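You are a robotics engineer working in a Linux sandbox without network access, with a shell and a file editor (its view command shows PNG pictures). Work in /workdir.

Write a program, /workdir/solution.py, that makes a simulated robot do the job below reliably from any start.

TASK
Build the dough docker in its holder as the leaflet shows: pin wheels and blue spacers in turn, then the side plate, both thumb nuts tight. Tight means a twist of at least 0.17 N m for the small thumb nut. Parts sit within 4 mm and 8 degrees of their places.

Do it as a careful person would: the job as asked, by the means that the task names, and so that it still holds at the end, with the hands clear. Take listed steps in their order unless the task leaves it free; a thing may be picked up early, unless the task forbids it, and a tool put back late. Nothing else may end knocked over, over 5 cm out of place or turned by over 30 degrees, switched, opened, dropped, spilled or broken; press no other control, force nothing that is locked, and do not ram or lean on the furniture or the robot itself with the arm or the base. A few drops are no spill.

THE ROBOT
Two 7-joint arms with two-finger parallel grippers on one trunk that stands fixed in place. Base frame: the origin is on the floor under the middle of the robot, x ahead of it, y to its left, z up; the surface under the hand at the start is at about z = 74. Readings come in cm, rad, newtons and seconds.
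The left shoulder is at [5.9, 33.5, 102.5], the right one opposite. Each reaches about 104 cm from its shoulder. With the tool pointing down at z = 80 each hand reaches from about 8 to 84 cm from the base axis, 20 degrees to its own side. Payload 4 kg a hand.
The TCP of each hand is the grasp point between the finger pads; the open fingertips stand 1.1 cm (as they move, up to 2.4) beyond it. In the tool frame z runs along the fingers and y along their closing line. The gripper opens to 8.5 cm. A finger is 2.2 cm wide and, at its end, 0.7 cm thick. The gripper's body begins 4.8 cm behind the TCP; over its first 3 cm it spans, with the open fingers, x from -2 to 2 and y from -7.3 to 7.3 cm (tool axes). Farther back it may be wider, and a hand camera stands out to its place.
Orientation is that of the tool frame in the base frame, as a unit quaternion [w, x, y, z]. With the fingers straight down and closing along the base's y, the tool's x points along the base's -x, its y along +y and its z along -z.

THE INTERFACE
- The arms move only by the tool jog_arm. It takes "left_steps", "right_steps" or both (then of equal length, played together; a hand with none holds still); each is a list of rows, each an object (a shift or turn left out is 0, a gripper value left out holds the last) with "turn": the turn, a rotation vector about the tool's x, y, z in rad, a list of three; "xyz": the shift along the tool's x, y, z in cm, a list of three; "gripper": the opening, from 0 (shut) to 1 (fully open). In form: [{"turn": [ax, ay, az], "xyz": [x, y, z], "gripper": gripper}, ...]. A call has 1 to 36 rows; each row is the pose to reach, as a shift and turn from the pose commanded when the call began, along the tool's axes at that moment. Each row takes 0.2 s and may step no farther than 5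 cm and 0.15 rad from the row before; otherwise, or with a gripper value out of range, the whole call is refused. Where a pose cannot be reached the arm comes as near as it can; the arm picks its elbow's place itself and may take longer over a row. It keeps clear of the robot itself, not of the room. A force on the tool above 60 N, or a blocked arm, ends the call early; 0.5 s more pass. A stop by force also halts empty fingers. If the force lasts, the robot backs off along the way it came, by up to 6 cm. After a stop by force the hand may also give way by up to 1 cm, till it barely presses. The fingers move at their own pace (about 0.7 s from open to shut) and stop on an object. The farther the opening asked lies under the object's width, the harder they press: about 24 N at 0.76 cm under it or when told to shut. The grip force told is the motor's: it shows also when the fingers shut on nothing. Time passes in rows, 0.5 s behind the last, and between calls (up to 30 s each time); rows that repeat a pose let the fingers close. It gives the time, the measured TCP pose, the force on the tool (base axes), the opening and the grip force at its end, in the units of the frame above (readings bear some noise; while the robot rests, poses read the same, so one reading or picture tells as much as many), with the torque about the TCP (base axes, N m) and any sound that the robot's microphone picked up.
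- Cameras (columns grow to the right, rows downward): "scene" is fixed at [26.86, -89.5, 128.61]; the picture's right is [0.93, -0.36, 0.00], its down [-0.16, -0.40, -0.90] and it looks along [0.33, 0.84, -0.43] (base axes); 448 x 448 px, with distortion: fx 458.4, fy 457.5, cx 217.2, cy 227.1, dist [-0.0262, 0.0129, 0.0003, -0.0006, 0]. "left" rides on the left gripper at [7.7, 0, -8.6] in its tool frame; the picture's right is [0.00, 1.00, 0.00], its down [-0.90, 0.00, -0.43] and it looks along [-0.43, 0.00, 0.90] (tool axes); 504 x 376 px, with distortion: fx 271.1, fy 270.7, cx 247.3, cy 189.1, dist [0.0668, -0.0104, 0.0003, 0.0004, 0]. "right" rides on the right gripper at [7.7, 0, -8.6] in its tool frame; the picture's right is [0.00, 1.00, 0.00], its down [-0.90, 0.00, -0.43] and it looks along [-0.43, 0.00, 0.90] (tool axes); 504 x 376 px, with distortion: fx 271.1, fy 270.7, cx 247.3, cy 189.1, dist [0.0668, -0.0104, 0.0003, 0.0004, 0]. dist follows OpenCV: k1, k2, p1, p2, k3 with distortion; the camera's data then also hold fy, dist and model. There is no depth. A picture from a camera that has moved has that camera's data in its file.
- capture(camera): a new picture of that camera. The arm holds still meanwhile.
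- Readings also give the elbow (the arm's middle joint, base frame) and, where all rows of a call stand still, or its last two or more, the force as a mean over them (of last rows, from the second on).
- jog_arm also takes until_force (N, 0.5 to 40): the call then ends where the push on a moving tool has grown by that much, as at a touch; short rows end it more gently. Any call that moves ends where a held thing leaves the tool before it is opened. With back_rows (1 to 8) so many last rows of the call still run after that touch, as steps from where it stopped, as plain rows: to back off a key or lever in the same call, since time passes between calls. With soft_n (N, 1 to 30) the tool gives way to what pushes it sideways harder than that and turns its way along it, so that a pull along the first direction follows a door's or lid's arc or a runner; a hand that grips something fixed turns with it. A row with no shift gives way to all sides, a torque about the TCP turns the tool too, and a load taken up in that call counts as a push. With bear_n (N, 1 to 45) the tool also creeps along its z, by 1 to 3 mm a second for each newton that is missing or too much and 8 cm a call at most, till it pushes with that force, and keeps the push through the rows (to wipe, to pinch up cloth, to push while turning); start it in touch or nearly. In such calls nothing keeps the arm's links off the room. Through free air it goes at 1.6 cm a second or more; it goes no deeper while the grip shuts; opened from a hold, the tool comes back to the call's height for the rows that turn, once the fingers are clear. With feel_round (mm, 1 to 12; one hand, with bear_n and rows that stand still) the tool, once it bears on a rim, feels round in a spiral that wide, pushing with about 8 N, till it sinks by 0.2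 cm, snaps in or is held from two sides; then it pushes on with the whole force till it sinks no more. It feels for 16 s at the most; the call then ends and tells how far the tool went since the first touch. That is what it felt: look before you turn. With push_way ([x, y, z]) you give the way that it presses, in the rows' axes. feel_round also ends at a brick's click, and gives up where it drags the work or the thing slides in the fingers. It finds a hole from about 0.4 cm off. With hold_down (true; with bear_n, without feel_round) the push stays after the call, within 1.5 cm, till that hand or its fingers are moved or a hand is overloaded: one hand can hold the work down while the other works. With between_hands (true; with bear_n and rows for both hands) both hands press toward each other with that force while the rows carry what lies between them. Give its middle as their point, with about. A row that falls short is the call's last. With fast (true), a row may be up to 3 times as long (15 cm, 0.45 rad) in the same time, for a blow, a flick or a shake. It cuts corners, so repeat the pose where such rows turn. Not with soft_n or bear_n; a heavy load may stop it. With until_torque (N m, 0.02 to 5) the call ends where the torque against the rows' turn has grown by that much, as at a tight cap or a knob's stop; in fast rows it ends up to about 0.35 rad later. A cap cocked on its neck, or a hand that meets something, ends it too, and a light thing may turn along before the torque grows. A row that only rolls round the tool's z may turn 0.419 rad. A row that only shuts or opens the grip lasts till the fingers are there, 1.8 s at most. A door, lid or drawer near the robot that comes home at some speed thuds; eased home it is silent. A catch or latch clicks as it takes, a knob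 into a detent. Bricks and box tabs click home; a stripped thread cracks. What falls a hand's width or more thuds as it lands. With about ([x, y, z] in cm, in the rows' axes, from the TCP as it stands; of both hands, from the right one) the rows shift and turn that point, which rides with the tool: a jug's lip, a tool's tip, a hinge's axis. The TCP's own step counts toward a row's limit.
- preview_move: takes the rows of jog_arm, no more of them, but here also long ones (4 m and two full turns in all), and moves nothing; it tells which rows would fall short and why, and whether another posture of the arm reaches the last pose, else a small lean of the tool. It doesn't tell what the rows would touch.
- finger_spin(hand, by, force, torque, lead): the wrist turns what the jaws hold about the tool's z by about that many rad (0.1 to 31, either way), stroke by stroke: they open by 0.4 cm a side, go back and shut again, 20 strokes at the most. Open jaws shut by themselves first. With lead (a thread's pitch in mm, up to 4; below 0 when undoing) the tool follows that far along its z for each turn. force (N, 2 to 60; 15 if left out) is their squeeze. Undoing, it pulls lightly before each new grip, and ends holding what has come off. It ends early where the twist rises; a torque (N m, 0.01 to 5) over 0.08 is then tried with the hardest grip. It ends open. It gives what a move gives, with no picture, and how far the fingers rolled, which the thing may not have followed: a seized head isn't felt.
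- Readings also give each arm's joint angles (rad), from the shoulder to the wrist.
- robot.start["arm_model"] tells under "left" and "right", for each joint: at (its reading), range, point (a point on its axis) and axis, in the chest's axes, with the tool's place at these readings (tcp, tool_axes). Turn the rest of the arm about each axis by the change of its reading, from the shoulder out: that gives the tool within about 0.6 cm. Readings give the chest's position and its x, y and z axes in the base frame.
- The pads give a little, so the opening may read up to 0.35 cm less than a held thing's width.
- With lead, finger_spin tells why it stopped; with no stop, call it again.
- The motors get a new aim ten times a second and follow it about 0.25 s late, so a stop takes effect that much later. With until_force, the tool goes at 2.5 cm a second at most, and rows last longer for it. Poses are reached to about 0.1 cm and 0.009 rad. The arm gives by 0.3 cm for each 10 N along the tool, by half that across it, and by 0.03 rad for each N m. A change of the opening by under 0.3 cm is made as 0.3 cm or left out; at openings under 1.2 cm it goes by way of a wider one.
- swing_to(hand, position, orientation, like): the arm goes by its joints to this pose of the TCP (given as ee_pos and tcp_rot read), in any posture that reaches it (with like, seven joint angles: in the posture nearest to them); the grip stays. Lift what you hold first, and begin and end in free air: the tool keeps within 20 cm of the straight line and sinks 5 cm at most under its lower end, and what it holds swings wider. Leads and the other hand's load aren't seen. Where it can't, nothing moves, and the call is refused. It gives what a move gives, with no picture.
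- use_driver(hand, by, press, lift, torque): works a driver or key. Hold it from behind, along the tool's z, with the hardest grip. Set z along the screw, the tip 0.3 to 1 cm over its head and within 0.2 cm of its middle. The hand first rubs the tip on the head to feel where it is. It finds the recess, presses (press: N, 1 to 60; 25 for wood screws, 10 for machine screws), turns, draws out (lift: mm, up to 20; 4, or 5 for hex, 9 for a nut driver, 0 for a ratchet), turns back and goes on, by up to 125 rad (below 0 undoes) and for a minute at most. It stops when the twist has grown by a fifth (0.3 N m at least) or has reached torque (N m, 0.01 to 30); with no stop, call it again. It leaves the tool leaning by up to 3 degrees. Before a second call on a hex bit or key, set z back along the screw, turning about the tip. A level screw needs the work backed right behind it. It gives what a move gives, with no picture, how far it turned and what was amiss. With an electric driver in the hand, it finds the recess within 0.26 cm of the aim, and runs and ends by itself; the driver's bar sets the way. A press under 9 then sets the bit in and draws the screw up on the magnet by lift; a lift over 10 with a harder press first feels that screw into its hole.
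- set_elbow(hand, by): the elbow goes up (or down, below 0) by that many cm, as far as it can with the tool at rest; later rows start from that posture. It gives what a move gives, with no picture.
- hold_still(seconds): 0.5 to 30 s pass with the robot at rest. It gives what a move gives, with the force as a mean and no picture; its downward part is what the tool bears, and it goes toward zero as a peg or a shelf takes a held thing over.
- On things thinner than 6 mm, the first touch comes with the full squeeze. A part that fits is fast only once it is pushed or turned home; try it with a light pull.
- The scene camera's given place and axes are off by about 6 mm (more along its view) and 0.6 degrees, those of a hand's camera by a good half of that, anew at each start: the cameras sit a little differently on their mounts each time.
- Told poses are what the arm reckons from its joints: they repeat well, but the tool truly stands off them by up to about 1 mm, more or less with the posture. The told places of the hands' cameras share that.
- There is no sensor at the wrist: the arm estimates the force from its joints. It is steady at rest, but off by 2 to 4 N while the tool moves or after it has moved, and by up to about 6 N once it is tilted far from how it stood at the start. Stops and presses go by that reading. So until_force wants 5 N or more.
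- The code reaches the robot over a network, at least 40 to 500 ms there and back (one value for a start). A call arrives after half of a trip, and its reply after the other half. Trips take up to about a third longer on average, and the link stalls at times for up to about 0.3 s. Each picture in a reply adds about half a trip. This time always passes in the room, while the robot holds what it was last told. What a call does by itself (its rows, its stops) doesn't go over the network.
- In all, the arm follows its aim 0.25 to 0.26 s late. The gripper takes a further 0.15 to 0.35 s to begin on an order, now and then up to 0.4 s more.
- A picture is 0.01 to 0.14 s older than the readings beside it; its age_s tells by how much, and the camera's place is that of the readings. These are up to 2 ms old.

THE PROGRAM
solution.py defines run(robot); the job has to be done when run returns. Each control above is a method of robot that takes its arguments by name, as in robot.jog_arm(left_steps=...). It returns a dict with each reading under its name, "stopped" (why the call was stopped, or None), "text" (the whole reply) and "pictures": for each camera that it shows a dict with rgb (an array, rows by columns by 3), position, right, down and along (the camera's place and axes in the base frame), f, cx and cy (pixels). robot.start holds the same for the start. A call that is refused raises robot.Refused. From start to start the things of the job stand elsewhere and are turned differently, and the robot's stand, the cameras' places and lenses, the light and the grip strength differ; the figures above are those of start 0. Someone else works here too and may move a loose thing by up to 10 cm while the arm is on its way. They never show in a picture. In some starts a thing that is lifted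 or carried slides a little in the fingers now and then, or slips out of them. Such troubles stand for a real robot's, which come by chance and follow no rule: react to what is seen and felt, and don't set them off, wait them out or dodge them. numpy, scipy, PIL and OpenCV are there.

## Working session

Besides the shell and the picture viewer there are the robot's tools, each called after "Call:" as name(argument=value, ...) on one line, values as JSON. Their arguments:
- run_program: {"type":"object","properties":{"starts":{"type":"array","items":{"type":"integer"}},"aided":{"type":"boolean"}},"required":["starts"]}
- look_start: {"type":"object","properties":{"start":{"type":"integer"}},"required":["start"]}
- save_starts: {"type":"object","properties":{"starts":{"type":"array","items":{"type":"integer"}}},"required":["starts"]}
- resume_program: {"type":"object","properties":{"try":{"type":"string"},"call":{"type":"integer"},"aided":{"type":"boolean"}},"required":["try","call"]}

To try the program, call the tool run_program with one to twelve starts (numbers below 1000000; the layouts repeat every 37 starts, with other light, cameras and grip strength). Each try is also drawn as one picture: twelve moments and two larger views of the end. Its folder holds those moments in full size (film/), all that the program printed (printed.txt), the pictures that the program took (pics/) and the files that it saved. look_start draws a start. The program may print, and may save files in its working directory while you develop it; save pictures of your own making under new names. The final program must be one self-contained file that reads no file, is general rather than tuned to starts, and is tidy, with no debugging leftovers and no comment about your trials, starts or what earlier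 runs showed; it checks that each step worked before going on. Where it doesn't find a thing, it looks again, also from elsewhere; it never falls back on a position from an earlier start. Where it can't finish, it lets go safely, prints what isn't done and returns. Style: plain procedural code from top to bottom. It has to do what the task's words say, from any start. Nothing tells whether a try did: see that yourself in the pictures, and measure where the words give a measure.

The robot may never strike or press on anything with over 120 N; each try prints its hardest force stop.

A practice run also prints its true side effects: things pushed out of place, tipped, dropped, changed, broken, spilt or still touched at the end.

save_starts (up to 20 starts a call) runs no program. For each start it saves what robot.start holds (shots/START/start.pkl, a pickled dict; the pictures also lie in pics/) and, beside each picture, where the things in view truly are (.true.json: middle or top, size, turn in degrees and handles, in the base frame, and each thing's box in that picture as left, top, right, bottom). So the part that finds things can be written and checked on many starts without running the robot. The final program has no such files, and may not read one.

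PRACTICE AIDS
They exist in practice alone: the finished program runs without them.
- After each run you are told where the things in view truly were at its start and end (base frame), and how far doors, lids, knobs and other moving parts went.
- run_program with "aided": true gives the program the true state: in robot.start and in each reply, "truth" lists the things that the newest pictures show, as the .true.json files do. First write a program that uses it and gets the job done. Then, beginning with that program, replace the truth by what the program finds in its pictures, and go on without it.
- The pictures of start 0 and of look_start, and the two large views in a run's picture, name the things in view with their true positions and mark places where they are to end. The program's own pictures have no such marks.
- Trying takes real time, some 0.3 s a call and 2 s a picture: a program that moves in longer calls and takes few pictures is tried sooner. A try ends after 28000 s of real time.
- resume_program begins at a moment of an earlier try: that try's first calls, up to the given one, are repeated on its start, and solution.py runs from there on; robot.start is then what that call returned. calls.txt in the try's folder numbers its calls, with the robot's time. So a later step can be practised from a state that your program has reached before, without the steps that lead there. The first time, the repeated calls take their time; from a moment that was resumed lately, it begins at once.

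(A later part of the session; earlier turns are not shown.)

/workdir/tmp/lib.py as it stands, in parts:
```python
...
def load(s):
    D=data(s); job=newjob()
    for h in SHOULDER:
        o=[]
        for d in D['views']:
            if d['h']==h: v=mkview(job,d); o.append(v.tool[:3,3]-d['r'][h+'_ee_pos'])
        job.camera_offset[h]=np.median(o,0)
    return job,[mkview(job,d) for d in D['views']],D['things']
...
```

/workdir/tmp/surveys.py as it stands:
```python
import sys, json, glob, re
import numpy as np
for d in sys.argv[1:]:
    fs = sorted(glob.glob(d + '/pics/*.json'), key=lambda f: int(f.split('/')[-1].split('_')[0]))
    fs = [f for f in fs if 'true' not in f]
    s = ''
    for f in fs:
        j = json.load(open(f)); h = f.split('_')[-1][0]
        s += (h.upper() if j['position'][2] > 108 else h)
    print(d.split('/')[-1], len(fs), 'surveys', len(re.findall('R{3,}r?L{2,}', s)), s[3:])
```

View /workdir/tmp/s1.png

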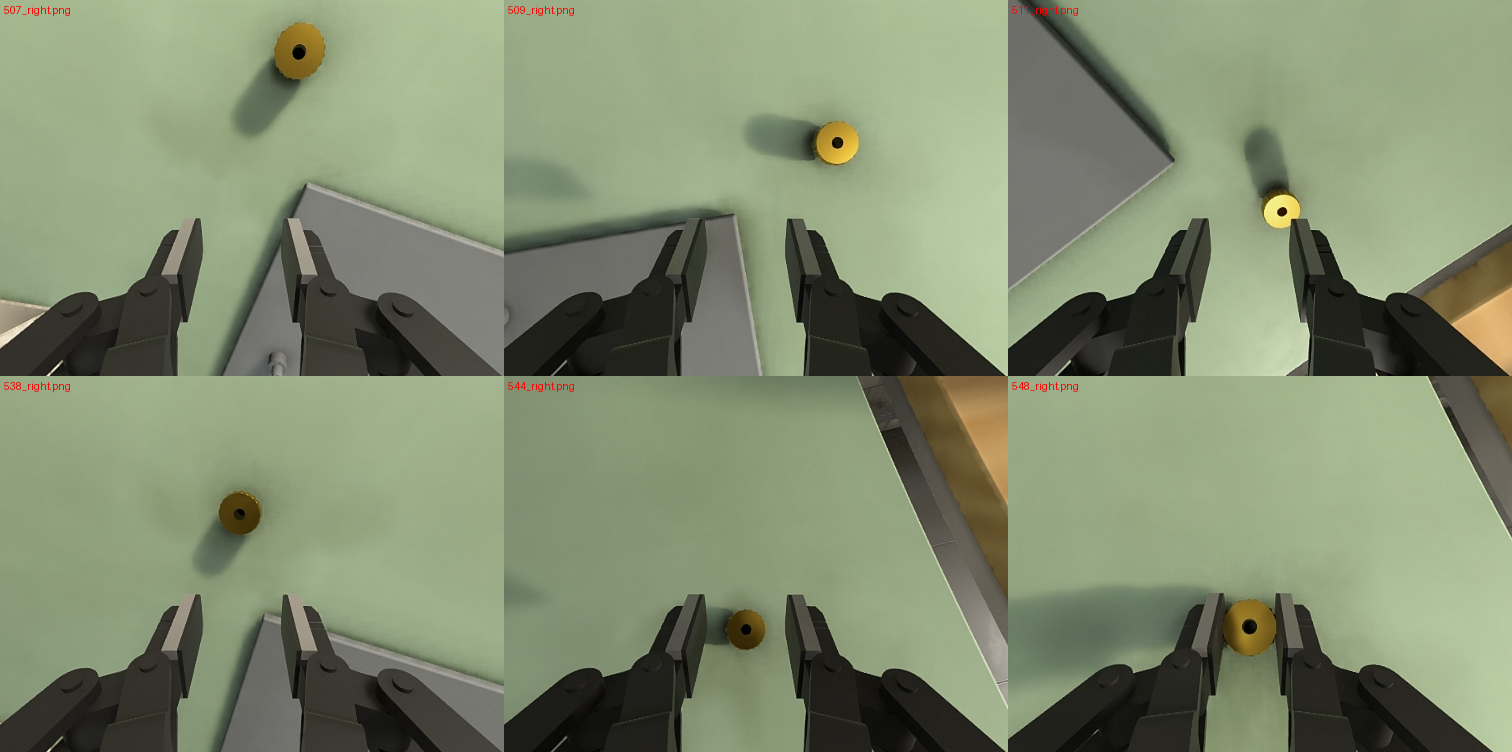

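View /workdir/tmp/s2.png

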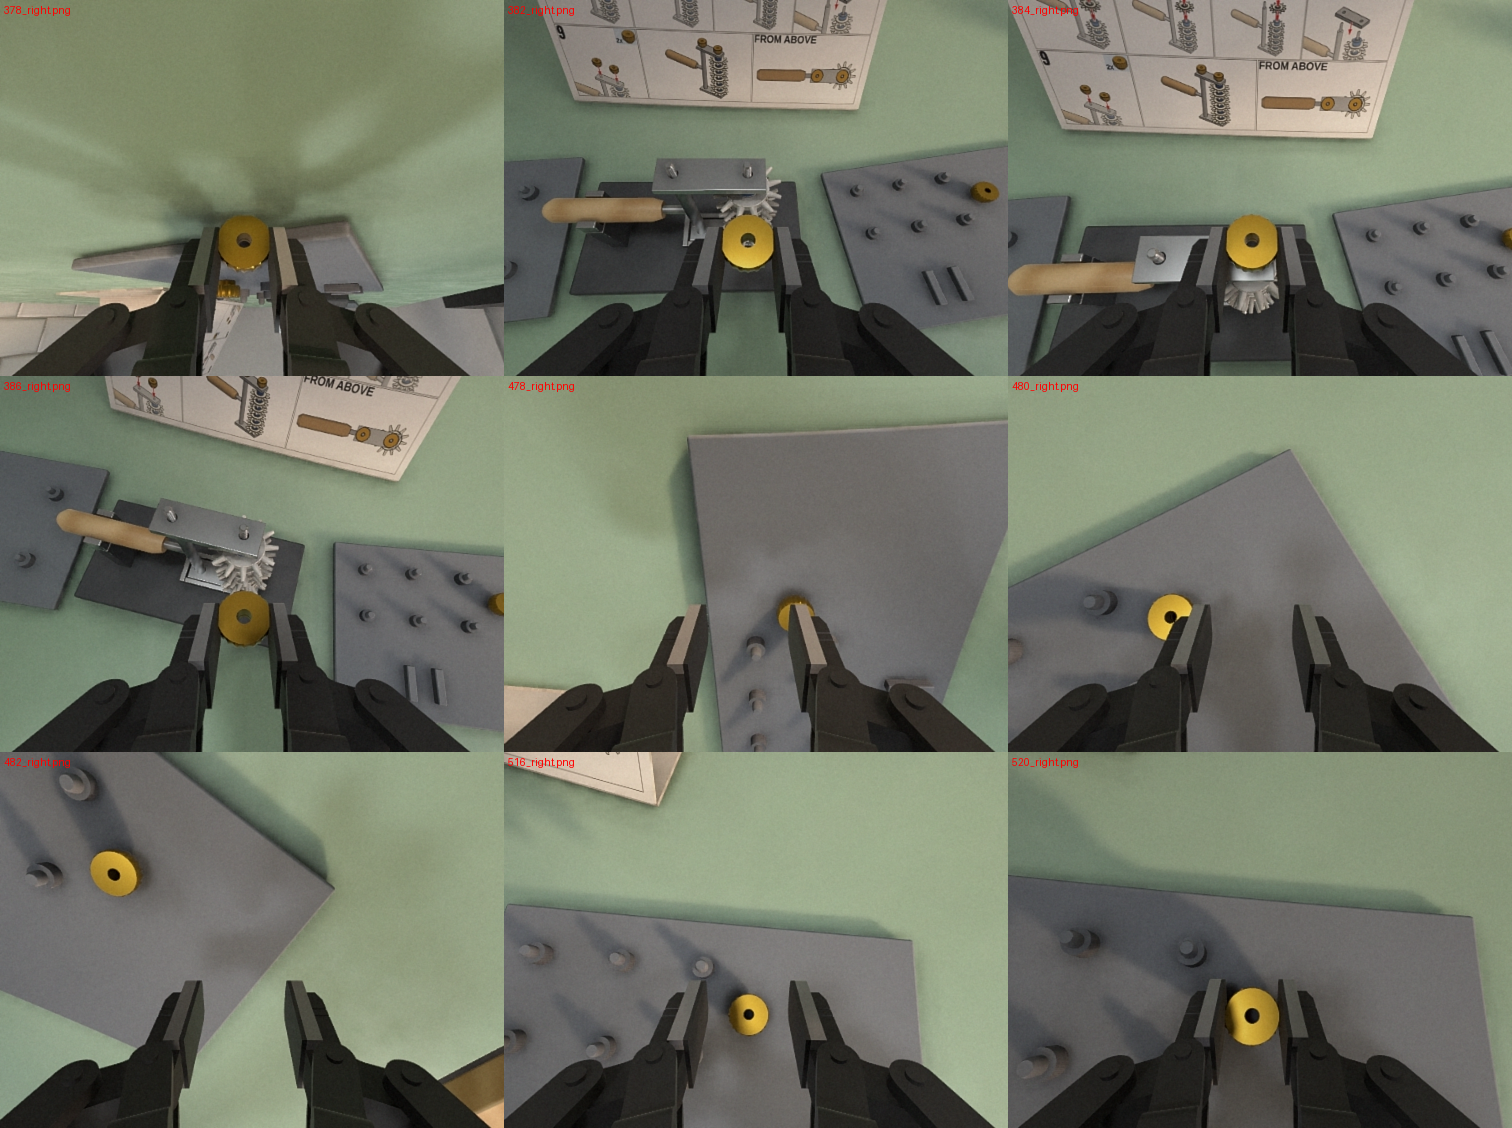

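Call:
run_program(starts=[1013,1014,1015,1016,1017,1018,1019,1020,1021,1022,1023,1024], aided=false)

```text
start 1013: the program ran to its end; ended at 1234 s after 581 calls; force stops 0; side effects: none; picture: runs/020_start1013/film.png
truly, at the start (base frame, cm): pin wheel middle [63.4, 29.9, 76.3], turned -85.0 degrees; spacer ring middle [71.5, -35.9, 76.2], turned -91.0 degrees; pin wheel middle [64.2, 20.4, 76.3], turned -78.0 degrees; spacer ring middle [71.4, -41.4, 76.2], turned -91.0 degrees; pin wheel middle [65.0, 10.9, 76.3], turned -71.0 degrees; spacer ring middle [71.4, -46.9, 76.2], turned -91.0 degrees; pin wheel middle [72.3, 30.6, 76.3], turned -64.0 degrees; spacer ring middle [66.0, -35.9, 76.2], turned -91.0 degrees; pin wheel middle [73.2, 21.2, 76.3], turned -57.0 degrees; spacer ring middle [65.9, -41.4, 76.2], turned -91.0 degrees; pin wheel middle [74.0, 11.7, 76.3], turned -50.0 degrees; spacer ring middle [65.9, -46.9, 76.2], turned -91.0 degrees; side plate middle [59.4, -41.3, 76.1], turned -91.0 degrees; small thumb nut middle [59.0, -61.0, 75.7], turned -25.0 degrees; small thumb nut middle [51.3, -16.0, 74.7], turned -110.0 degrees; docker frame middle [64.5, -10.7, 83.2], turned -90.0 degrees
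truly, at the end (base frame, cm): pin wheel middle [64.5, -19.0, 77.2], turned -104.0 degrees; spacer ring middle [64.5, -19.0, 86.1], turned -48.0 degrees; pin wheel middle [64.5, -19.1, 83.2], turned -131.0 degrees; spacer ring middle [64.5, -19.1, 84.2], turned -56.0 degrees; pin wheel middle [64.5, -19.0, 79.2], turned -76.0 degrees; spacer ring middle [64.5, -19.0, 80.2], turned -56.0 degrees; pin wheel middle [64.5, -19.0, 87.1], turned -132.0 degrees; spacer ring middle [64.5, -19.0, 88.1], turned -55.0 degrees; pin wheel middle [64.5, -19.0, 81.2], turned -125.0 degrees; spacer ring middle [64.5, -19.0, 82.2], turned -53.0 degrees; pin wheel middle [64.5, -19.0, 85.2], turned -102.0 degrees; spacer ring middle [64.5, -19.0, 78.2], turned -39.0 degrees; side plate middle [64.6, -16.4, 89.2], turned -90.0 degrees; small thumb nut middle [64.5, -19.0, 90.2], turned -25.0 degrees; small thumb nut middle [64.5, -13.8, 90.2], turned -139.0 degrees; parts board middle [65.3, -46.9, 75.2], turned -90.0 degrees
Part 14 of 15 (nut) is tight: it bore a twist of 0.22 N m.
Part 15 of 15 (nut) is tight: it bore a twist of 0.24 N m.
The dough docker is built, with both nuts tight.

start 1014: the program ran to its end; ended at 1054 s after 537 calls; force stops 0; side effects: none; picture: runs/020_start1014/film.png
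truly, at the start (base frame, cm): pin wheel middle [72.8, 26.3, 76.3], turned -116.0 degrees; spacer ring middle [72.5, -37.0, 76.2], turned -90.0 degrees; pin wheel middle [68.6, 17.8, 76.3], turned -109.0 degrees; spacer ring middle [72.5, -42.5, 76.2], turned -90.0 degrees; pin wheel middle [64.5, 9.2, 76.3], turned -102.0 degrees; spacer ring middle [72.5, -48.0, 76.2], turned -90.0 degrees; pin wheel middle [80.9, 22.3, 76.3], turned -95.0 degrees; spacer ring middle [67.0, -37.0, 76.2], turned -90.0 degrees; pin wheel middle [76.7, 13.8, 76.3], turned -88.0 degrees; spacer ring middle [67.0, -42.5, 76.2], turned -90.0 degrees; pin wheel middle [72.5, 5.3, 76.3], turned -81.0 degrees; spacer ring middle [67.0, -48.0, 76.2], turned -90.0 degrees; side plate middle [60.5, -42.5, 76.1], turned -90.0 degrees; small thumb nut middle [87.0, -32.9, 74.7], turned -163.0 degrees; small thumb nut middle [50.4, -62.2, 74.7], turned 141.0 degrees; parts board middle [72.7, 15.8, 75.2], turned -116.0 degrees
truly, at the end (base frame, cm): pin wheel middle [69.5, -23.9, 85.2], turned -168.0 degrees; spacer ring middle [69.5, -23.9, 86.1], turned -54.0 degrees; pin wheel middle [69.5, -23.9, 81.2], turned -105.0 degrees; spacer ring middle [69.5, -23.9, 84.2], turned -57.0 degrees; pin wheel middle [69.5, -23.9, 77.2], turned -104.0 degrees; spacer ring middle [69.5, -23.9, 80.2], turned -59.0 degrees; pin wheel middle [69.5, -23.9, 87.1], turned -138.0 degrees; spacer ring middle [69.5, -23.9, 88.1], turned -43.0 degrees; pin wheel middle [69.5, -23.9, 83.2], turned -149.0 degrees; spacer ring middle [69.5, -23.9, 82.2], turned -56.0 degrees; pin wheel middle [69.5, -23.9, 79.2], turned -76.0 degrees; spacer ring middle [69.5, -23.9, 78.2], turned -51.0 degrees; side plate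 middle [69.6, -21.3, 89.2], turned -90.0 degrees; small thumb nut middle [69.5, -18.7, 90.2], turned 169.0 degrees; small thumb nut middle [69.5, -23.9, 90.2], turned 175.0 degrees; parts board middle [66.5, -48.0, 75.2], turned -90.0 degrees
Part 14 of 15 (nut) is tight: it bore a twist of 0.23 N m.
Part 15 of 15 (nut) is tight: it bore a twist of 0.28 N m.
The dough docker is built, with both nuts tight.

start 1015: the program ran to its end; ended at 1171 s after 574 calls; force stops 0; side effects: none; picture: runs/020_start1015/film.png
truly, at the start (base frame, cm): pin wheel middle [68.7, 34.1, 76.3], turned -100.0 degrees; spacer ring middle [77.4, -31.6, 76.2], turned -96.0 degrees; pin wheel middle [67.1, 24.7, 76.3], turned -93.0 degrees; spacer ring middle [76.8, -37.0, 76.2], turned -96.0 degrees; pin wheel middle [65.5, 15.4, 76.3], turned -86.0 degrees; spacer ring middle [76.2, -42.5, 76.2], turned -96.0 degrees; pin wheel middle [77.6, 32.5, 76.3], turned -79.0 degrees; spacer ring middle [71.9, -31.0, 76.2], turned -96.0 degrees; pin wheel middle [76.0, 23.2, 76.3], turned -72.0 degrees; spacer ring middle [71.3, -36.5, 76.2], turned -96.0 degrees; pin wheel middle [74.3, 13.8, 76.3], turned -65.0 degrees; spacer ring middle [70.7, -41.9, 76.2], turned -96.0 degrees; side plate middle [64.8, -35.8, 76.1], turned -96.0 degrees; small thumb nut middle [58.5, -48.6, 75.2], turned -101.0 degrees; small thumb nut middle [54.0, -42.0, 74.7], turned -92.0 degrees; docker frame middle [74.5, -5.7, 83.2], turned -90.0 degrees
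truly, at the end (base frame, cm): pin wheel middle [74.5, -14.0, 85.2], turned -166.0 degrees; spacer ring middle [74.5, -14.1, 88.1], turned -112.0 degrees; pin wheel middle [74.5, -14.0, 77.2], turned -106.0 degrees; spacer ring middle [74.5, -14.1, 82.2], turned -58.0 degrees; pin wheel middle [74.5, -14.0, 79.2], turned -105.0 degrees; spacer ring middle [74.5, -14.0, 80.2], turned -30.0 degrees; pin wheel middle [74.5, -14.0, 83.2], turned -133.0 degrees; pin wheel middle [74.5, -14.0, 87.1], turned -135.0 degrees; spacer ring middle [74.5, -14.1, 84.2], turned -6.0 degrees; pin wheel middle [74.5, -14.1, 81.2], turned -45.0 degrees; spacer ring middle [74.5, -14.0, 78.2], turned -16.0 degrees; side plate middle [74.5, -11.5, 89.2], turned -90.0 degrees; small thumb nut middle [74.5, -8.8, 90.2], turned -41.0 degrees; small thumb nut middle [74.5, -14.0, 90.2], turned -78.0 degrees; parts board middle [70.2, -41.9, 75.2], turned -96.0 degrees
Part 14 of 15 (nut) is tight: it bore a twist of 0.27 N m.
Part 15 of 15 (nut) is tight: it bore a twist of 0.24 N m.
The dough docker is built, with both nuts tight.

start 1016: the program ran to its end; ended at 1149 s after 545 calls; force stops 0; side effects: none; picture: runs/020_start1016/film.png
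truly, at the start (base frame, cm): pin wheel middle [56.8, 41.4, 76.3], turned -113.0 degrees; spacer ring middle [72.4, -24.5, 76.2], turned -93.0 degrees; pin wheel middle [53.1, 32.7, 76.3], turned -106.0 degrees; spacer ring middle [72.1, -30.0, 76.2], turned -93.0 degrees; pin wheel middle [49.4, 23.9, 76.3], turned -99.0 degrees; spacer ring middle [71.9, -35.5, 76.2], turned -93.0 degrees; pin wheel middle [65.1, 38.0, 76.3], turned -92.0 degrees; spacer ring middle [66.9, -24.3, 76.2], turned -93.0 degrees; pin wheel middle [61.4, 29.2, 76.3], turned -85.0 degrees; spacer ring middle [66.6, -29.8, 76.2], turned -93.0 degrees; pin wheel middle [57.8, 20.4, 76.3], turned -78.0 degrees; spacer ring middle [66.4, -35.3, 76.2], turned -93.0 degrees; side plate middle [60.1, -29.5, 76.1], turned -93.0 degrees; small thumb nut middle [50.7, -41.5, 74.7], turned 168.0 degrees; small thumb nut middle [72.1, -19.8, 75.2], turned 166.0 degrees; docker frame middle [64.5, -0.7, 83.2], turned -90.0 degrees
truly, at the end (base frame, cm): pin wheel middle [64.5, -9.0, 85.2], turned 168.0 degrees; spacer ring middle [64.5, -9.1, 80.2], turned -79.0 degrees; pin wheel middle [64.5, -9.1, 81.2], turned -75.0 degrees; spacer ring middle [64.5, -9.0, 82.2], turned -97.0 degrees; pin wheel middle [64.5, -9.1, 87.1], turned -149.0 degrees; spacer ring middle [64.5, -9.0, 86.1], turned -58.0 degrees; pin wheel middle [64.5, -9.0, 79.2], turned -75.0 degrees; spacer ring middle [64.5, -9.1, 78.2], turned -83.0 degrees; pin wheel middle [64.5, -9.1, 77.2], turned -47.0 degrees; spacer ring middle [64.5, -9.1, 84.2], turned -73.0 degrees; pin wheel middle [64.5, -9.1, 83.2], turned -45.0 degrees; spacer ring middle [64.5, -9.1, 88.1], turned -59.0 degrees; side plate middle [64.5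, -6.4, 89.2], turned -91.0 degrees; small thumb nut middle [64.5, -9.0, 90.2], turned 146.0 degrees; small thumb nut middle [64.5, -3.8, 90.2], turned 134.0 degrees; parts board middle [57.3, 30.9, 75.2], turned -113.0 degrees
Part 14 of 15 (nut) is tight: it bore a twist of 0.28 N m.
Part 15 of 15 (nut) is tight: it bore a twist of 0.33 N m.
The dough docker is built, with both nuts tight.

start 1017: the program ran to its end; ended at 1202 s after 639 calls; force stops 0; side effects: none; picture: runs/020_start1017/film.png
truly, at the start (base frame, cm): pin wheel middle [60.3, 30.0, 76.3], turned -94.0 degrees; spacer ring middle [59.2, -35.3, 76.2], turned -72.0 degrees; pin wheel middle [59.7, 20.5, 76.3], turned -87.0 degrees; spacer ring middle [60.9, -40.6, 76.2], turned -72.0 degrees; pin wheel middle [59.1, 11.0, 76.3], turned -80.0 degrees; spacer ring middle [62.6, -45.8, 76.2], turned -72.0 degrees; pin wheel middle [69.3, 29.3, 76.3], turned -73.0 degrees; spacer ring middle [54.0, -37.0, 76.2], turned -72.0 degrees; pin wheel middle [68.7, 19.9, 76.3], turned -66.0 degrees; spacer ring middle [55.7, -42.3, 76.2], turned -72.0 degrees; pin wheel middle [68.0, 10.4, 76.3], turned -59.0 degrees; spacer ring middle [57.4, -47.5, 76.2], turned -72.0 degrees; side plate middle [49.5, -44.3, 76.1], turned -72.0 degrees; small thumb nut middle [70.9, -57.0, 75.1], turned 122.0 degrees; small thumb nut middle [60.0, -53.4, 75.7], turned 54.0 degrees; docker frame middle [64.5, -10.7, 83.2], turned -90.0 degrees
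truly, at the end (base frame, cm): pin wheel middle [64.5, -19.0, 87.1], turned -168.0 degrees; spacer ring middle [64.5, -19.0, 86.1], turned -50.0 degrees; pin wheel middle [64.5, -19.0, 79.2], turned -106.0 degrees; spacer ring middle [64.5, -19.0, 84.2], turned -49.0 degrees; pin wheel middle [64.5, -19.0, 85.2], turned -125.0 degrees; spacer ring middle [64.5, -19.0, 80.2], turned -48.0 degrees; pin wheel middle [64.5, -19.0, 81.2], turned -148.0 degrees; spacer ring middle [64.5, -19.0, 88.1], turned -50.0 degrees; pin wheel middle [64.5, -18.9, 77.2], turned -77.0 degrees; spacer ring middle [64.5, -19.0, 82.2], turned -45.0 degrees; pin wheel middle [64.5, -19.0, 83.2], turned -127.0 degrees; spacer ring middle [64.5, -19.0, 78.2], turned -53.0 degrees; side plate middle [64.5, -16.4, 89.2], turned -90.0 degrees; small thumb nut middle [64.5, -13.8, 90.2], turned 101.0 degrees; small thumb nut middle [64.5, -19.0, 90.2], turned 56.0 degrees; parts board middle [56.9, -47.6, 75.2], turned -72.0 degrees
Part 14 of 15 (nut) is tight: it bore a twist of 0.23 N m.
Part 15 of 15 (nut) is tight: it bore a twist of 0.23 N m.
The dough docker is built, with both nuts tight.

start 1018: the program ran to its end; ended at 1013 s after 512 calls; force stops 0; side effects: none; picture: runs/020_start1018/film.png
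truly, at the start (base frame, cm): pin wheel middle [49.4, 24.1, 76.3], turned -72.0 degrees; spacer ring middle [49.5, -39.2, 76.2], turned -74.0 degrees; pin wheel middle [52.3, 15.1, 76.3], turned -65.0 degrees; spacer ring middle [51.0, -44.5, 76.2], turned -74.0 degrees; pin wheel middle [55.2, 6.0, 76.3], turned -58.0 degrees; spacer ring middle [52.5, -49.8, 76.2], turned -74.0 degrees; pin wheel middle [57.9, 26.9, 76.3], turned -51.0 degrees; spacer ring middle [44.2, -40.7, 76.2], turned -74.0 degrees; pin wheel middle [60.9, 17.8, 76.3], turned -44.0 degrees; spacer ring middle [45.7, -46.0, 76.2], turned -74.0 degrees; pin wheel middle [63.8, 8.8, 76.3], turned -37.0 degrees; spacer ring middle [47.2, -51.3, 76.2], turned -74.0 degrees; side plate middle [39.4, -47.8, 76.1], turned -74.0 degrees; small thumb nut middle [49.4, -64.1, 75.7], turned 137.0 degrees; small thumb nut middle [64.3, -32.3, 74.7], turned -18.0 degrees; docker frame middle [54.5, -15.7, 83.2], turned -90.0 degrees
truly, at the end (base frame, cm): pin wheel middle [54.5, -23.9, 87.1], turned -135.0 degrees; spacer ring middle [54.5, -24.0, 82.2], turned -10.0 degrees; pin wheel middle [54.5, -24.0, 81.2], turned -134.0 degrees; spacer ring middle [54.5, -24.0, 80.2], turned -74.0 degrees; pin wheel middle [54.5, -23.9, 85.2], turned -103.0 degrees; spacer ring middle [54.5, -24.0, 78.2], turned -48.0 degrees; pin wheel middle [54.5, -24.0, 79.2], turned -126.0 degrees; spacer ring middle [54.5, -23.9, 88.1], turned -121.0 degrees; pin wheel middle [54.5, -23.9, 83.2], turned -101.0 degrees; spacer ring middle [54.5, -23.9, 86.1], turned -76.0 degrees; pin wheel middle [54.5, -24.0, 77.2], turned -46.0 degrees; spacer ring middle [54.5, -24.0, 84.2], turned -9.0 degrees; side plate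 middle [54.6, -21.3, 89.2], turned -90.0 degrees; small thumb nut middle [54.5, -23.9, 90.2], turned 161.0 degrees; small thumb nut middle [54.5, -18.7, 90.2], turned -81.0 degrees; parts board middle [46.7, -51.4, 75.2], turned -74.0 degrees
Part 14 of 15 (nut) is tight: it bore a twist of 0.25 N m.
Part 15 of 15 (nut) is tight: it bore a twist of 0.24 N m.
The dough docker is built, with both nuts tight.

start 1019: the program ran to its end; ended at 1155 s after 511 calls; force stops 0; side effects: none; picture: runs/020_start1019/film.png
truly, at the start (base frame, cm): pin wheel middle [65.8, 30.3, 76.3], turned -91.0 degrees; spacer ring middle [74.2, -34.8, 76.2], turned -89.0 degrees; pin wheel middle [65.7, 20.8, 76.3], turned -84.0 degrees; spacer ring middle [74.3, -40.3, 76.2], turned -89.0 degrees; pin wheel middle [65.6, 11.3, 76.3], turned -77.0 degrees; spacer ring middle [74.3, -45.8, 76.2], turned -89.0 degrees; pin wheel middle [74.8, 30.2, 76.3], turned -70.0 degrees; spacer ring middle [68.7, -34.9, 76.2], turned -89.0 degrees; pin wheel middle [74.7, 20.7, 76.3], turned -63.0 degrees; spacer ring middle [68.8, -40.4, 76.2], turned -89.0 degrees; pin wheel middle [74.6, 11.2, 76.3], turned -56.0 degrees; spacer ring middle [68.9, -45.9, 76.2], turned -89.0 degrees; side plate middle [62.3, -40.5, 76.1], turned -89.0 degrees; small thumb nut middle [50.2, -23.4, 74.7], turned -106.0 degrees; small thumb nut middle [59.7, -30.7, 75.1], turned -167.0 degrees; parts board middle [68.4, -45.9, 75.2], turned -89.0 degrees
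truly, at the end (base frame, cm): pin wheel middle [64.5, -18.9, 87.1], turned -149.0 degrees; spacer ring middle [64.5, -18.9, 88.1], turned -81.0 degrees; pin wheel middle [64.5, -19.0, 79.2], turned -105.0 degrees; spacer ring middle [64.5, -19.0, 84.2], turned -60.0 degrees; pin wheel middle [64.5, -19.0, 77.2], turned -76.0 degrees; spacer ring middle [64.5, -19.0, 80.2], turned -54.0 degrees; pin wheel middle [64.5, -19.0, 83.2], turned -150.0 degrees; spacer ring middle [64.5, -19.0, 86.1], turned -55.0 degrees; pin wheel middle [64.5, -19.0, 85.2], turned -119.0 degrees; spacer ring middle [64.5, -19.0, 82.2], turned -52.0 degrees; pin wheel middle [64.5, -19.0, 81.2], turned -123.0 degrees; spacer ring middle [64.5, -19.0, 78.2], turned -56.0 degrees; side plate middle [64.6, -16.3, 89.2], turned -90.0 degrees; small thumb nut middle [64.5, -18.9, 90.2], turned -142.0 degrees; small thumb nut middle [64.5, -13.7, 90.2], turned 83.0 degrees; parts board middle [68.3, -45.9, 75.2], turned -89.0 degrees
Part 14 of 15 (nut) is tight: it bore a twist of 0.28 N m.
Part 15 of 15 (nut) is tight: it bore a twist of 0.25 N m.
The dough docker is built, with both nuts tight.

start 1020: the program ran to its end; ended at 1048 s after 524 calls; force stops 0; side effects: none; picture: runs/020_start1020/film.png
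truly, at the start (base frame, cm): pin wheel middle [53.5, 25.2, 76.3], turned -91.0 degrees; spacer ring middle [55.8, -42.4, 76.2], turned -104.0 degrees; pin wheel middle [53.3, 15.7, 76.3], turned -84.0 degrees; spacer ring middle [54.5, -47.8, 76.2], turned -104.0 degrees; pin wheel middle [53.0, 6.2, 76.3], turned -77.0 degrees; spacer ring middle [53.2, -53.1, 76.2], turned -104.0 degrees; pin wheel middle [62.5, 25.0, 76.3], turned -70.0 degrees; spacer ring middle [50.4, -41.1, 76.2], turned -104.0 degrees; pin wheel middle [62.3, 15.5, 76.3], turned -63.0 degrees; spacer ring middle [49.1, -46.5, 76.2], turned -104.0 degrees; pin wheel middle [62.0, 6.0, 76.3], turned -56.0 degrees; spacer ring middle [47.8, -51.8, 76.2], turned -104.0 degrees; side plate middle [42.8, -44.9, 76.1], turned -104.0 degrees; small thumb nut middle [45.3, -65.2, 75.7], turned 73.0 degrees; small thumb nut middle [66.8, -58.1, 74.7], turned -55.0 degrees; parts board middle [47.3, -51.7, 75.2], turned -104.0 degrees
truly, at the end (base frame, cm): pin wheel middle [54.4, -24.0, 81.2], turned -169.0 degrees; spacer ring middle [54.5, -24.0, 80.2], turned -75.0 degrees; pin wheel middle [54.5, -23.9, 83.2], turned -165.0 degrees; spacer ring middle [54.5, -24.0, 78.2], turned -74.0 degrees; pin wheel middle [54.5, -23.9, 79.2], turned -120.0 degrees; spacer ring middle [54.5, -24.0, 82.2], turned -72.0 degrees; pin wheel middle [54.5, -24.0, 85.2], turned -165.0 degrees; spacer ring middle [54.5, -23.9, 88.1], turned -56.0 degrees; pin wheel middle [54.5, -23.9, 77.2], turned -73.0 degrees; spacer ring middle [54.5, -23.9, 86.1], turned -38.0 degrees; pin wheel middle [54.5, -23.9, 87.1], turned -135.0 degrees; spacer ring middle [54.5, -23.9, 84.2], turned -75.0 degrees; side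 plate middle [54.5, -21.4, 89.2], turned -90.0 degrees; small thumb nut middle [54.5, -23.9, 90.2], turned 91.0 degrees; small thumb nut middle [54.5, -18.7, 90.2], turned -59.0 degrees; parts board middle [47.3, -51.7, 75.2], turned -104.0 degrees
Part 14 of 15 (nut) is tight: it bore a twist of 0.22 N m.
Part 15 of 15 (nut) is tight: it bore a twist of 0.25 N m.
The dough docker is built, with both nuts tight.

start 1021: the program ran to its end; ended at 1058 s after 519 calls; force stops 0; side effects: none; picture: runs/020_start1021/film.png
truly, at the start (base frame, cm): pin wheel middle [57.0, 21.0, 76.3], turned -76.0 degrees; spacer ring middle [72.5, -37.0, 76.2], turned -90.0 degrees; pin wheel middle [59.3, 11.8, 76.3], turned -69.0 degrees; spacer ring middle [72.5, -42.5, 76.2], turned -90.0 degrees; pin wheel middle [61.6, 2.5, 76.3], turned -62.0 degrees; spacer ring middle [72.5, -48.0, 76.2], turned -90.0 degrees; pin wheel middle [65.7, 23.2, 76.3], turned -55.0 degrees; spacer ring middle [67.0, -37.0, 76.2], turned -90.0 degrees; pin wheel middle [68.0, 13.9, 76.3], turned -48.0 degrees; spacer ring middle [67.0, -42.5, 76.2], turned -90.0 degrees; pin wheel middle [70.4, 4.7, 76.3], turned -41.0 degrees; spacer ring middle [67.0, -48.0, 76.2], turned -90.0 degrees; side plate middle [60.5, -42.5, 76.1], turned -90.0 degrees; small thumb nut middle [79.8, -66.8, 74.7], turned 36.0 degrees; small thumb nut middle [56.2, -57.2, 75.1], turned 46.0 degrees; parts board middle [63.7, 12.8, 75.2], turned -76.0 degrees
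truly, at the end (base frame, cm): pin wheel middle [69.5, -23.9, 87.1], turned -135.0 degrees; spacer ring middle [69.5, -23.9, 86.1], turned -66.0 degrees; pin wheel middle [69.5, -23.9, 77.2], turned -75.0 degrees; spacer ring middle [69.5, -23.9, 84.2], turned -52.0 degrees; pin wheel middle [69.5, -23.9, 85.2], turned -104.0 degrees; spacer ring middle [69.5, -24.0, 80.2], turned -53.0 degrees; pin wheel middle [69.5, -23.9, 79.2], turned -75.0 degrees; spacer ring middle [69.5, -23.9, 88.1], turned -70.0 degrees; pin wheel middle [69.5, -23.9, 81.2], turned -45.0 degrees; spacer ring middle [69.5, -23.9, 82.2], turned -47.0 degrees; pin wheel middle [69.5, -23.9, 83.2], turned -97.0 degrees; spacer ring middle [69.5, -24.0, 78.2], turned -53.0 degrees; side plate middle [69.5, -21.3, 89.2], turned -90.0 degrees; small thumb nut middle [69.5, -23.9, 90.2], turned 19.0 degrees; small thumb nut middle [69.5, -18.7, 90.2], turned -173.0 degrees; parts board middle [66.5, -48.0, 75.2], turned -90.0 degrees
Part 14 of 15 (nut) is tight: it bore a twist of 0.23 N m.
Part 15 of 15 (nut) is tight: it bore a twist of 0.22 N m.
The dough docker is built, with both nuts tight.

start 1022: the program ran to its end; ended at 987 s after 514 calls; force stops 0; side effects: none; picture: runs/020_start1022/film.png
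truly, at the start (base frame, cm): pin wheel middle [65.5, 24.3, 76.3], turned -109.0 degrees; spacer ring middle [76.6, -37.5, 76.2], turned -72.0 degrees; pin wheel middle [62.3, 15.3, 76.3], turned -102.0 degrees; spacer ring middle [78.3, -42.7, 76.2], turned -72.0 degrees; pin wheel middle [59.2, 6.3, 76.3], turned -95.0 degrees; spacer ring middle [80.0, -48.0, 76.2], turned -72.0 degrees; pin wheel middle [74.0, 21.3, 76.3], turned -88.0 degrees; spacer ring middle [71.3, -39.2, 76.2], turned -72.0 degrees; pin wheel middle [70.8, 12.3, 76.3], turned -81.0 degrees; spacer ring middle [73.1, -44.5, 76.2], turned -72.0 degrees; pin wheel middle [67.7, 3.3, 76.3], turned -74.0 degrees; spacer ring middle [74.8, -49.7, 76.2], turned -72.0 degrees; side plate middle [66.9, -46.5, 76.1], turned -72.0 degrees; small thumb nut middle [52.1, -21.3, 74.7], turned -127.0 degrees; small thumb nut middle [55.7, -46.7, 74.7], turned 117.0 degrees; parts board middle [66.6, 13.8, 75.2], turned -109.0 degrees
truly, at the end (base frame, cm): pin wheel middle [69.4, -23.9, 85.2], turned -168.0 degrees; spacer ring middle [69.5, -24.0, 88.1], turned -65.0 degrees; pin wheel middle [69.5, -23.9, 81.2], turned -105.0 degrees; pin wheel middle [69.5, -24.0, 79.2], turned -105.0 degrees; pin wheel middle [69.5, -23.9, 83.2], turned -125.0 degrees; spacer ring middle [69.5, -24.0, 86.1], turned -62.0 degrees; pin wheel middle [69.5, -24.0, 87.1], turned -127.0 degrees; pin wheel middle [69.5, -24.0, 77.2], turned -58.0 degrees; side plate middle [69.6, -21.3, 89.2], turned -90.0 degrees; small thumb nut middle [69.5, -23.9, 90.2], turned 115.0 degrees; parts board middle [74.3, -49.8, 75.2], turned -72.0 degrees
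Part 14 of 15 (nut) is tight: it bore a twist of 0.23 N m.
Part 15 of 15 (nut) is tight: it bore a twist of 0.21 N m.
The dough docker is built, with both nuts tight.

start 1023: the program ran to its end; ended at 988 s after 511 calls; force stops 0; side effects: none; picture: runs/020_start1023/film.png
truly, at the start (base frame, cm): pin wheel middle [51.3, 32.3, 76.3], turned -71.0 degrees; spacer ring middle [60.6, -29.2, 76.2], turned -87.0 degrees; pin wheel middle [54.3, 23.3, 76.3], turned -64.0 degrees; spacer ring middle [61.0, -34.7, 76.2], turned -87.0 degrees; pin wheel middle [57.4, 14.3, 76.3], turned -57.0 degrees; spacer ring middle [61.3, -40.2, 76.2], turned -87.0 degrees; pin wheel middle [59.8, 35.2, 76.3], turned -50.0 degrees; spacer ring middle [55.2, -29.6, 76.2], turned -87.0 degrees; pin wheel middle [62.9, 26.2, 76.3], turned -43.0 degrees; spacer ring middle [55.5, -35.1, 76.2], turned -87.0 degrees; pin wheel middle [65.9, 17.2, 76.3], turned -36.0 degrees; spacer ring middle [55.8, -40.5, 76.2], turned -87.0 degrees; side plate middle [49.0, -35.5, 76.1], turned -87.0 degrees; small thumb nut middle [71.6, -42.2, 74.7], turned 144.0 degrees; small thumb nut middle [71.9, -34.1, 74.7], turned 56.0 degrees; parts board middle [55.3, -40.6, 75.2], turned -87.0 degrees
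truly, at the end (base frame, cm): pin wheel middle [64.5, -13.9, 87.1], turned -105.0 degrees; spacer ring middle [64.5, -14.0, 82.2], turned -92.0 degrees; pin wheel middle [64.5, -13.9, 85.2], turned -108.0 degrees; spacer ring middle [64.5, -13.9, 86.1], turned -57.0 degrees; pin wheel middle [64.5, -13.9, 79.2], turned -76.0 degrees; spacer ring middle [64.5, -13.9, 80.2], turned -36.0 degrees; pin wheel middle [64.5, -13.9, 81.2], turned -119.0 degrees; spacer ring middle [64.5, -14.0, 84.2], turned -84.0 degrees; pin wheel middle [64.5, -14.0, 83.2], turned -104.0 degrees; spacer ring middle [64.5, -14.0, 88.1], turned -72.0 degrees; pin wheel middle [64.5, -13.9, 77.2], turned -46.0 degrees; side plate middle [64.5, -11.3, 89.2], turned -90.0 degrees; small thumb nut middle [64.5, -8.7, 90.2], turned 38.0 degrees; parts board middle [55.3, -40.6, 75.2], turned -87.0 degrees; parts board middle [58.6, 24.8, 75.2], turned -71.0 degrees
Part 14 of 15 (nut) is tight: it bore a twist of 0.25 N m.
Part 15 of 15 (nut) is tight: it bore a twist of 0.27 N m.
The dough docker is built, with both nuts tight.

start 1024: the program ran to its end; ended at 1152 s after 584 calls; force stops 0; side effects: none; picture: runs/020_start1024/film.png
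truly, at the start (base frame, cm): pin wheel middle [53.7, 29.6, 76.3], turned -95.0 degrees; spacer ring middle [63.2, -37.1, 76.2], turned -96.0 degrees; pin wheel middle [52.9, 20.1, 76.3], turned -88.0 degrees; spacer ring middle [62.6, -42.6, 76.2], turned -96.0 degrees; pin wheel middle [52.1, 10.7, 76.3], turned -81.0 degrees; spacer ring middle [62.1, -48.0, 76.2], turned -96.0 degrees; pin wheel middle [62.7, 28.8, 76.3], turned -74.0 degrees; spacer ring middle [57.7, -36.5, 76.2], turned -96.0 degrees; pin wheel middle [61.8, 19.3, 76.3], turned -67.0 degrees; spacer ring middle [57.2, -42.0, 76.2], turned -96.0 degrees; pin wheel middle [61.0, 9.9, 76.3], turned -60.0 degrees; spacer ring middle [56.6, -47.5, 76.2], turned -96.0 degrees; side plate middle [50.7, -41.3, 76.1], turned -96.0 degrees; small thumb nut middle [49.9, -24.8, 74.7], turned 0.0 degrees; small thumb nut middle [80.9, -44.0, 74.7], turned -113.0 degrees; docker frame middle [59.5, -10.7, 83.2], turned -90.0 degrees
truly, at the end (base frame, cm): pin wheel middle [59.5, -19.0, 87.1], turned 178.0 degrees; spacer ring middle [59.5, -19.0, 86.1], turned -60.0 degrees; pin wheel middle [59.5, -19.0, 77.2], turned -104.0 degrees; spacer ring middle [59.5, -19.0, 84.2], turned -52.0 degrees; pin wheel middle [59.5, -19.0, 85.2], turned -123.0 degrees; spacer ring middle [59.4, -19.0, 78.2], turned -20.0 degrees; pin wheel middle [59.5, -19.0, 79.2], turned -150.0 degrees; spacer ring middle [59.5, -19.0, 88.1], turned -94.0 degrees; pin wheel middle [59.5, -19.0, 83.2], turned -124.0 degrees; spacer ring middle [59.5, -19.0, 82.2], turned -47.0 degrees; pin wheel middle [59.4, -19.0, 81.2], turned -125.0 degrees; spacer ring middle [59.5, -19.0, 80.2], turned -45.0 degrees; side plate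 middle [59.5, -16.4, 89.2], turned -90.0 degrees; small thumb nut middle [59.5, -19.0, 90.2], turned -38.0 degrees; small thumb nut middle [59.5, -13.8, 90.2], turned -114.0 degrees; parts board middle [56.1, -47.4, 75.2], turned -96.0 degrees
Part 14 of 15 (nut) is tight: it bore a twist of 0.23 N m.
Part 15 of 15 (nut) is tight: it bore a twist of 0.25 N m.
The dough docker is built, with both nuts tight.
```

```bash
cd /workdir; python3 tmp/surveys.py runs/020_* | cut -c1-200; python3 - <<'E'
from PIL import Image, ImageDraw
import glob
S=Image.new('RGB',(448*2+504*2,448*2))
for r,s in enumerate((1022,1023)):
    d=f'runs/020_start{s}'
    f=sorted(glob.glob(d+'/film/*.png'))
    for k,x in enumerate(f[-2:]):
        im=Image.open(x).convert('RGB'); print(im.size); S.paste(im.resize((448,448)),(448*k,448*r))
    p=sorted(glob.glob(d+'/pics/*.png'),key=lambda f:int(f.split('/')[-1].split('_')[0]))
    for k,x in enumerate(p[-2:]):
        S.paste(Image.open(x).convert('RGB'),(896+504*k,448*r))
S.save('tmp/s1.png')
E
```

```text
020_start1013 114 surveys 2 RRRRRLLLLrrllrrrrrrrrrrrrrrrrrrrrrrrllllllllrrrrrlllllrrrrrlllllrrrrrlllllrrrrrrrRRRRRLLLLrrrrrrrrrrrrrrrrrrrrr
020_start1014 103 surveys 1 RRRRRLLLLrrllrrrrrrrrrrrrrrrrrrrrrrrrrrrrrrrrrllllllllrrrrrlllllrrrrrlllllrrrrrrrrrrrrrrrrrrrrrrrrrr
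020_start1015 103 surveys 1 RRRRRLLLLrrllrrrrrrrrrrrrrrrrrrrrrrrrrrrrrrrrrllllllllrrrrrlllllrrrrrlllllrrrrrrrrrrrrrrrrrrrrrrrrrr
020_start1016 117 surveys 2 RRRRRLLLLrrllllllllllrrrrrrrrlllllrrrrrlllllrrrrrlllllrrrrrlllllrrrrrlllllrrrrrrrrrrrrrrrrrrrrrrrRRRRRLLLLrrrrrrrr
020_start1017 132 surveys 3 RRRRRLLLLrrllrrrrrrrrrrrrrrrrrrrrrrrllllllllrrrrrlllllrrrrrlllllrrrrrlllllrrrrRRRRRLLLLrrrrRRRRRLLLLrrrrrrrrrrrrrrrrrrrrrrrrrrrrr
020_start1018 106 surveys 1 RRRRRLLLLrrllrrrrrrrrrrrrrrrrllllllllrrrrrlllllrrrrrlllllrrrrrlllllrrrrrlllllrrrrrrrrrrrrrrrrrrrrrrrrrr
020_start1019 103 surveys 1 RRRRRLLLLrrllrrrrrrrrrrrrrrrrrrrrrrrllllllllrrrrrlllllrrrrrlllllrrrrrlllllrrrrrrrrrrrrrrrrrrrrrrrrrr
020_start1020 109 surveys 1 RRRRRLLLLrrllrrrrrrrrrrrrrllllllllrrrrrlllllrrrrrlllllrrrrrlllllrrrrrlllllrrrrrrrrrrrrrrrrrrrrrrrrrrrrrrrr
020_start1021 103 surveys 1 RRRRRLLLLrrllrrrrrrrrrrrrrrrrrrrrrrrrrrrrrrrrrllllllllrrrrrlllllrrrrrlllllrrrrrrrrrrrrrrrrrrrrrrrrrr
020_start1022 109 surveys 1 RRRRRLLLLrrllrrrrrrrrrrrrrrrrrrrrrrrrrrrrrrrrrrrllllllllrrrrrlllllrrrrrrrlllllllrrrrrrrrrrrrrrrrrrrrrrrrrr
020_start1023 103 surveys 1 RRRRRLLLLrrllrrrrrrrrrrrrrrrrrrrrrrrllllllllrrrrrlllllrrrrrlllllrrrrrlllllrrrrrrrrrrrrrrrrrrrrrrrrrr
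020_start1024 118 surveys 2 RRRRRLLLLrrllrrrrrrrrrrrrrllllllllrrrrrlllllrrrrrlllllrrrrrlllllrrrrrlllllrrrrrrrrrrrrrrrrrrrrrrrrRRRRRLLLLrrrrrrrr
(640, 400)
(640, 400)
(640, 400)
(640, 400)
```

View /workdir/tmp/s1.png

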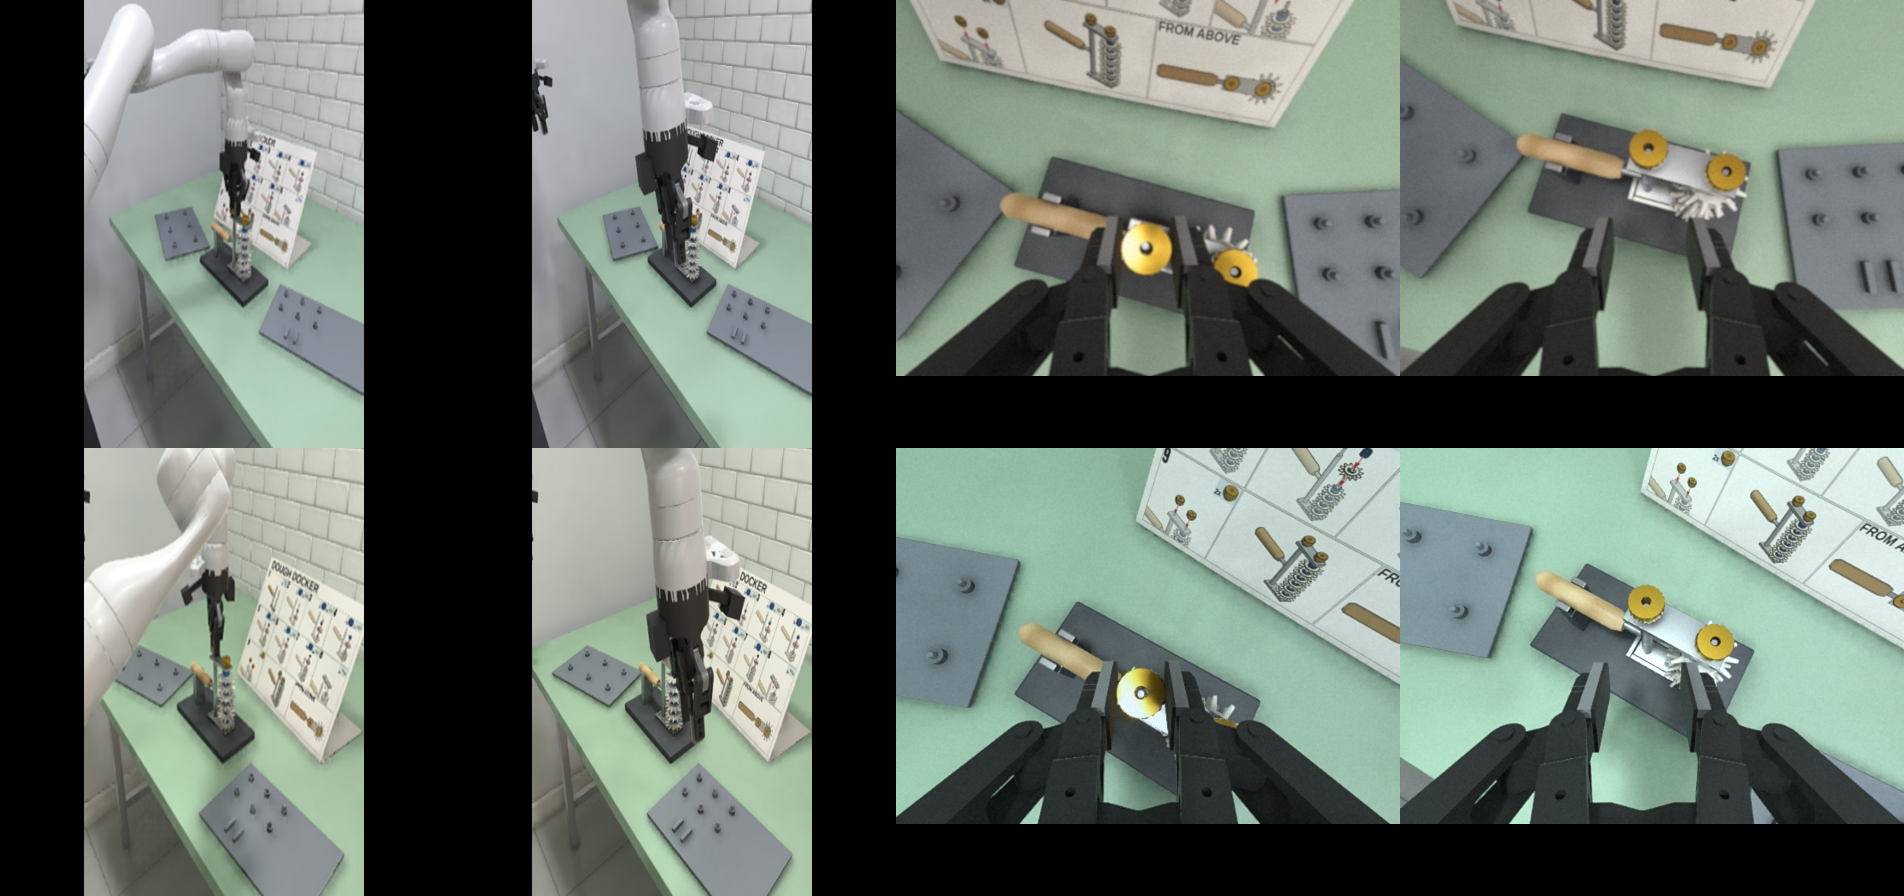

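```bash
cd /workdir; cat > tmp/before.py <<'E'
"""Pictures round each later survey: the last ones before it and the first ones after it."""
import sys, json, glob, re
from PIL import Image, ImageDraw
rows = []
for d in sys.argv[2:]:
    fs = sorted((f for f in glob.glob(d + '/pics/*.json') if 'true' not in f), key=lambda f: int(f.split('/')[-1].split('_')[0]))
    s = ''.join((lambda h, j: h.upper() if j['position'][2] > 108 else h)(f.split('_')[-1][0], json.load(open(f))) for f in fs)
    for m in list(re.finditer('R{3,}r?L{2,}', s))[1:]:
        rows.append([fs[k].replace('.json', '.png') for k in (m.start() - 2, m.start() - 1, m.end(), m.end() + 1) if k < len(fs)])
S = Image.new('RGB', (378 * 4, 282 * len(rows)))
for r, row in enumerate(rows):
    for k, f in enumerate(row):
        im = Image.open(f).convert('RGB').resize((378, 282)); ImageDraw.Draw(im).text((4, 4), f.split('/')[1][4:] + ' ' + f.split('/')[-1], fill=(255, 0, 0))
        S.paste(im, (378 * k, 282 * r))
S.save(sys.argv[1])
E
python3 tmp/before.py tmp/s1.png runs/020_start1013 runs/020_start1016 runs/020_start1017 runs/020_start1024
```

```text
(no output)
```

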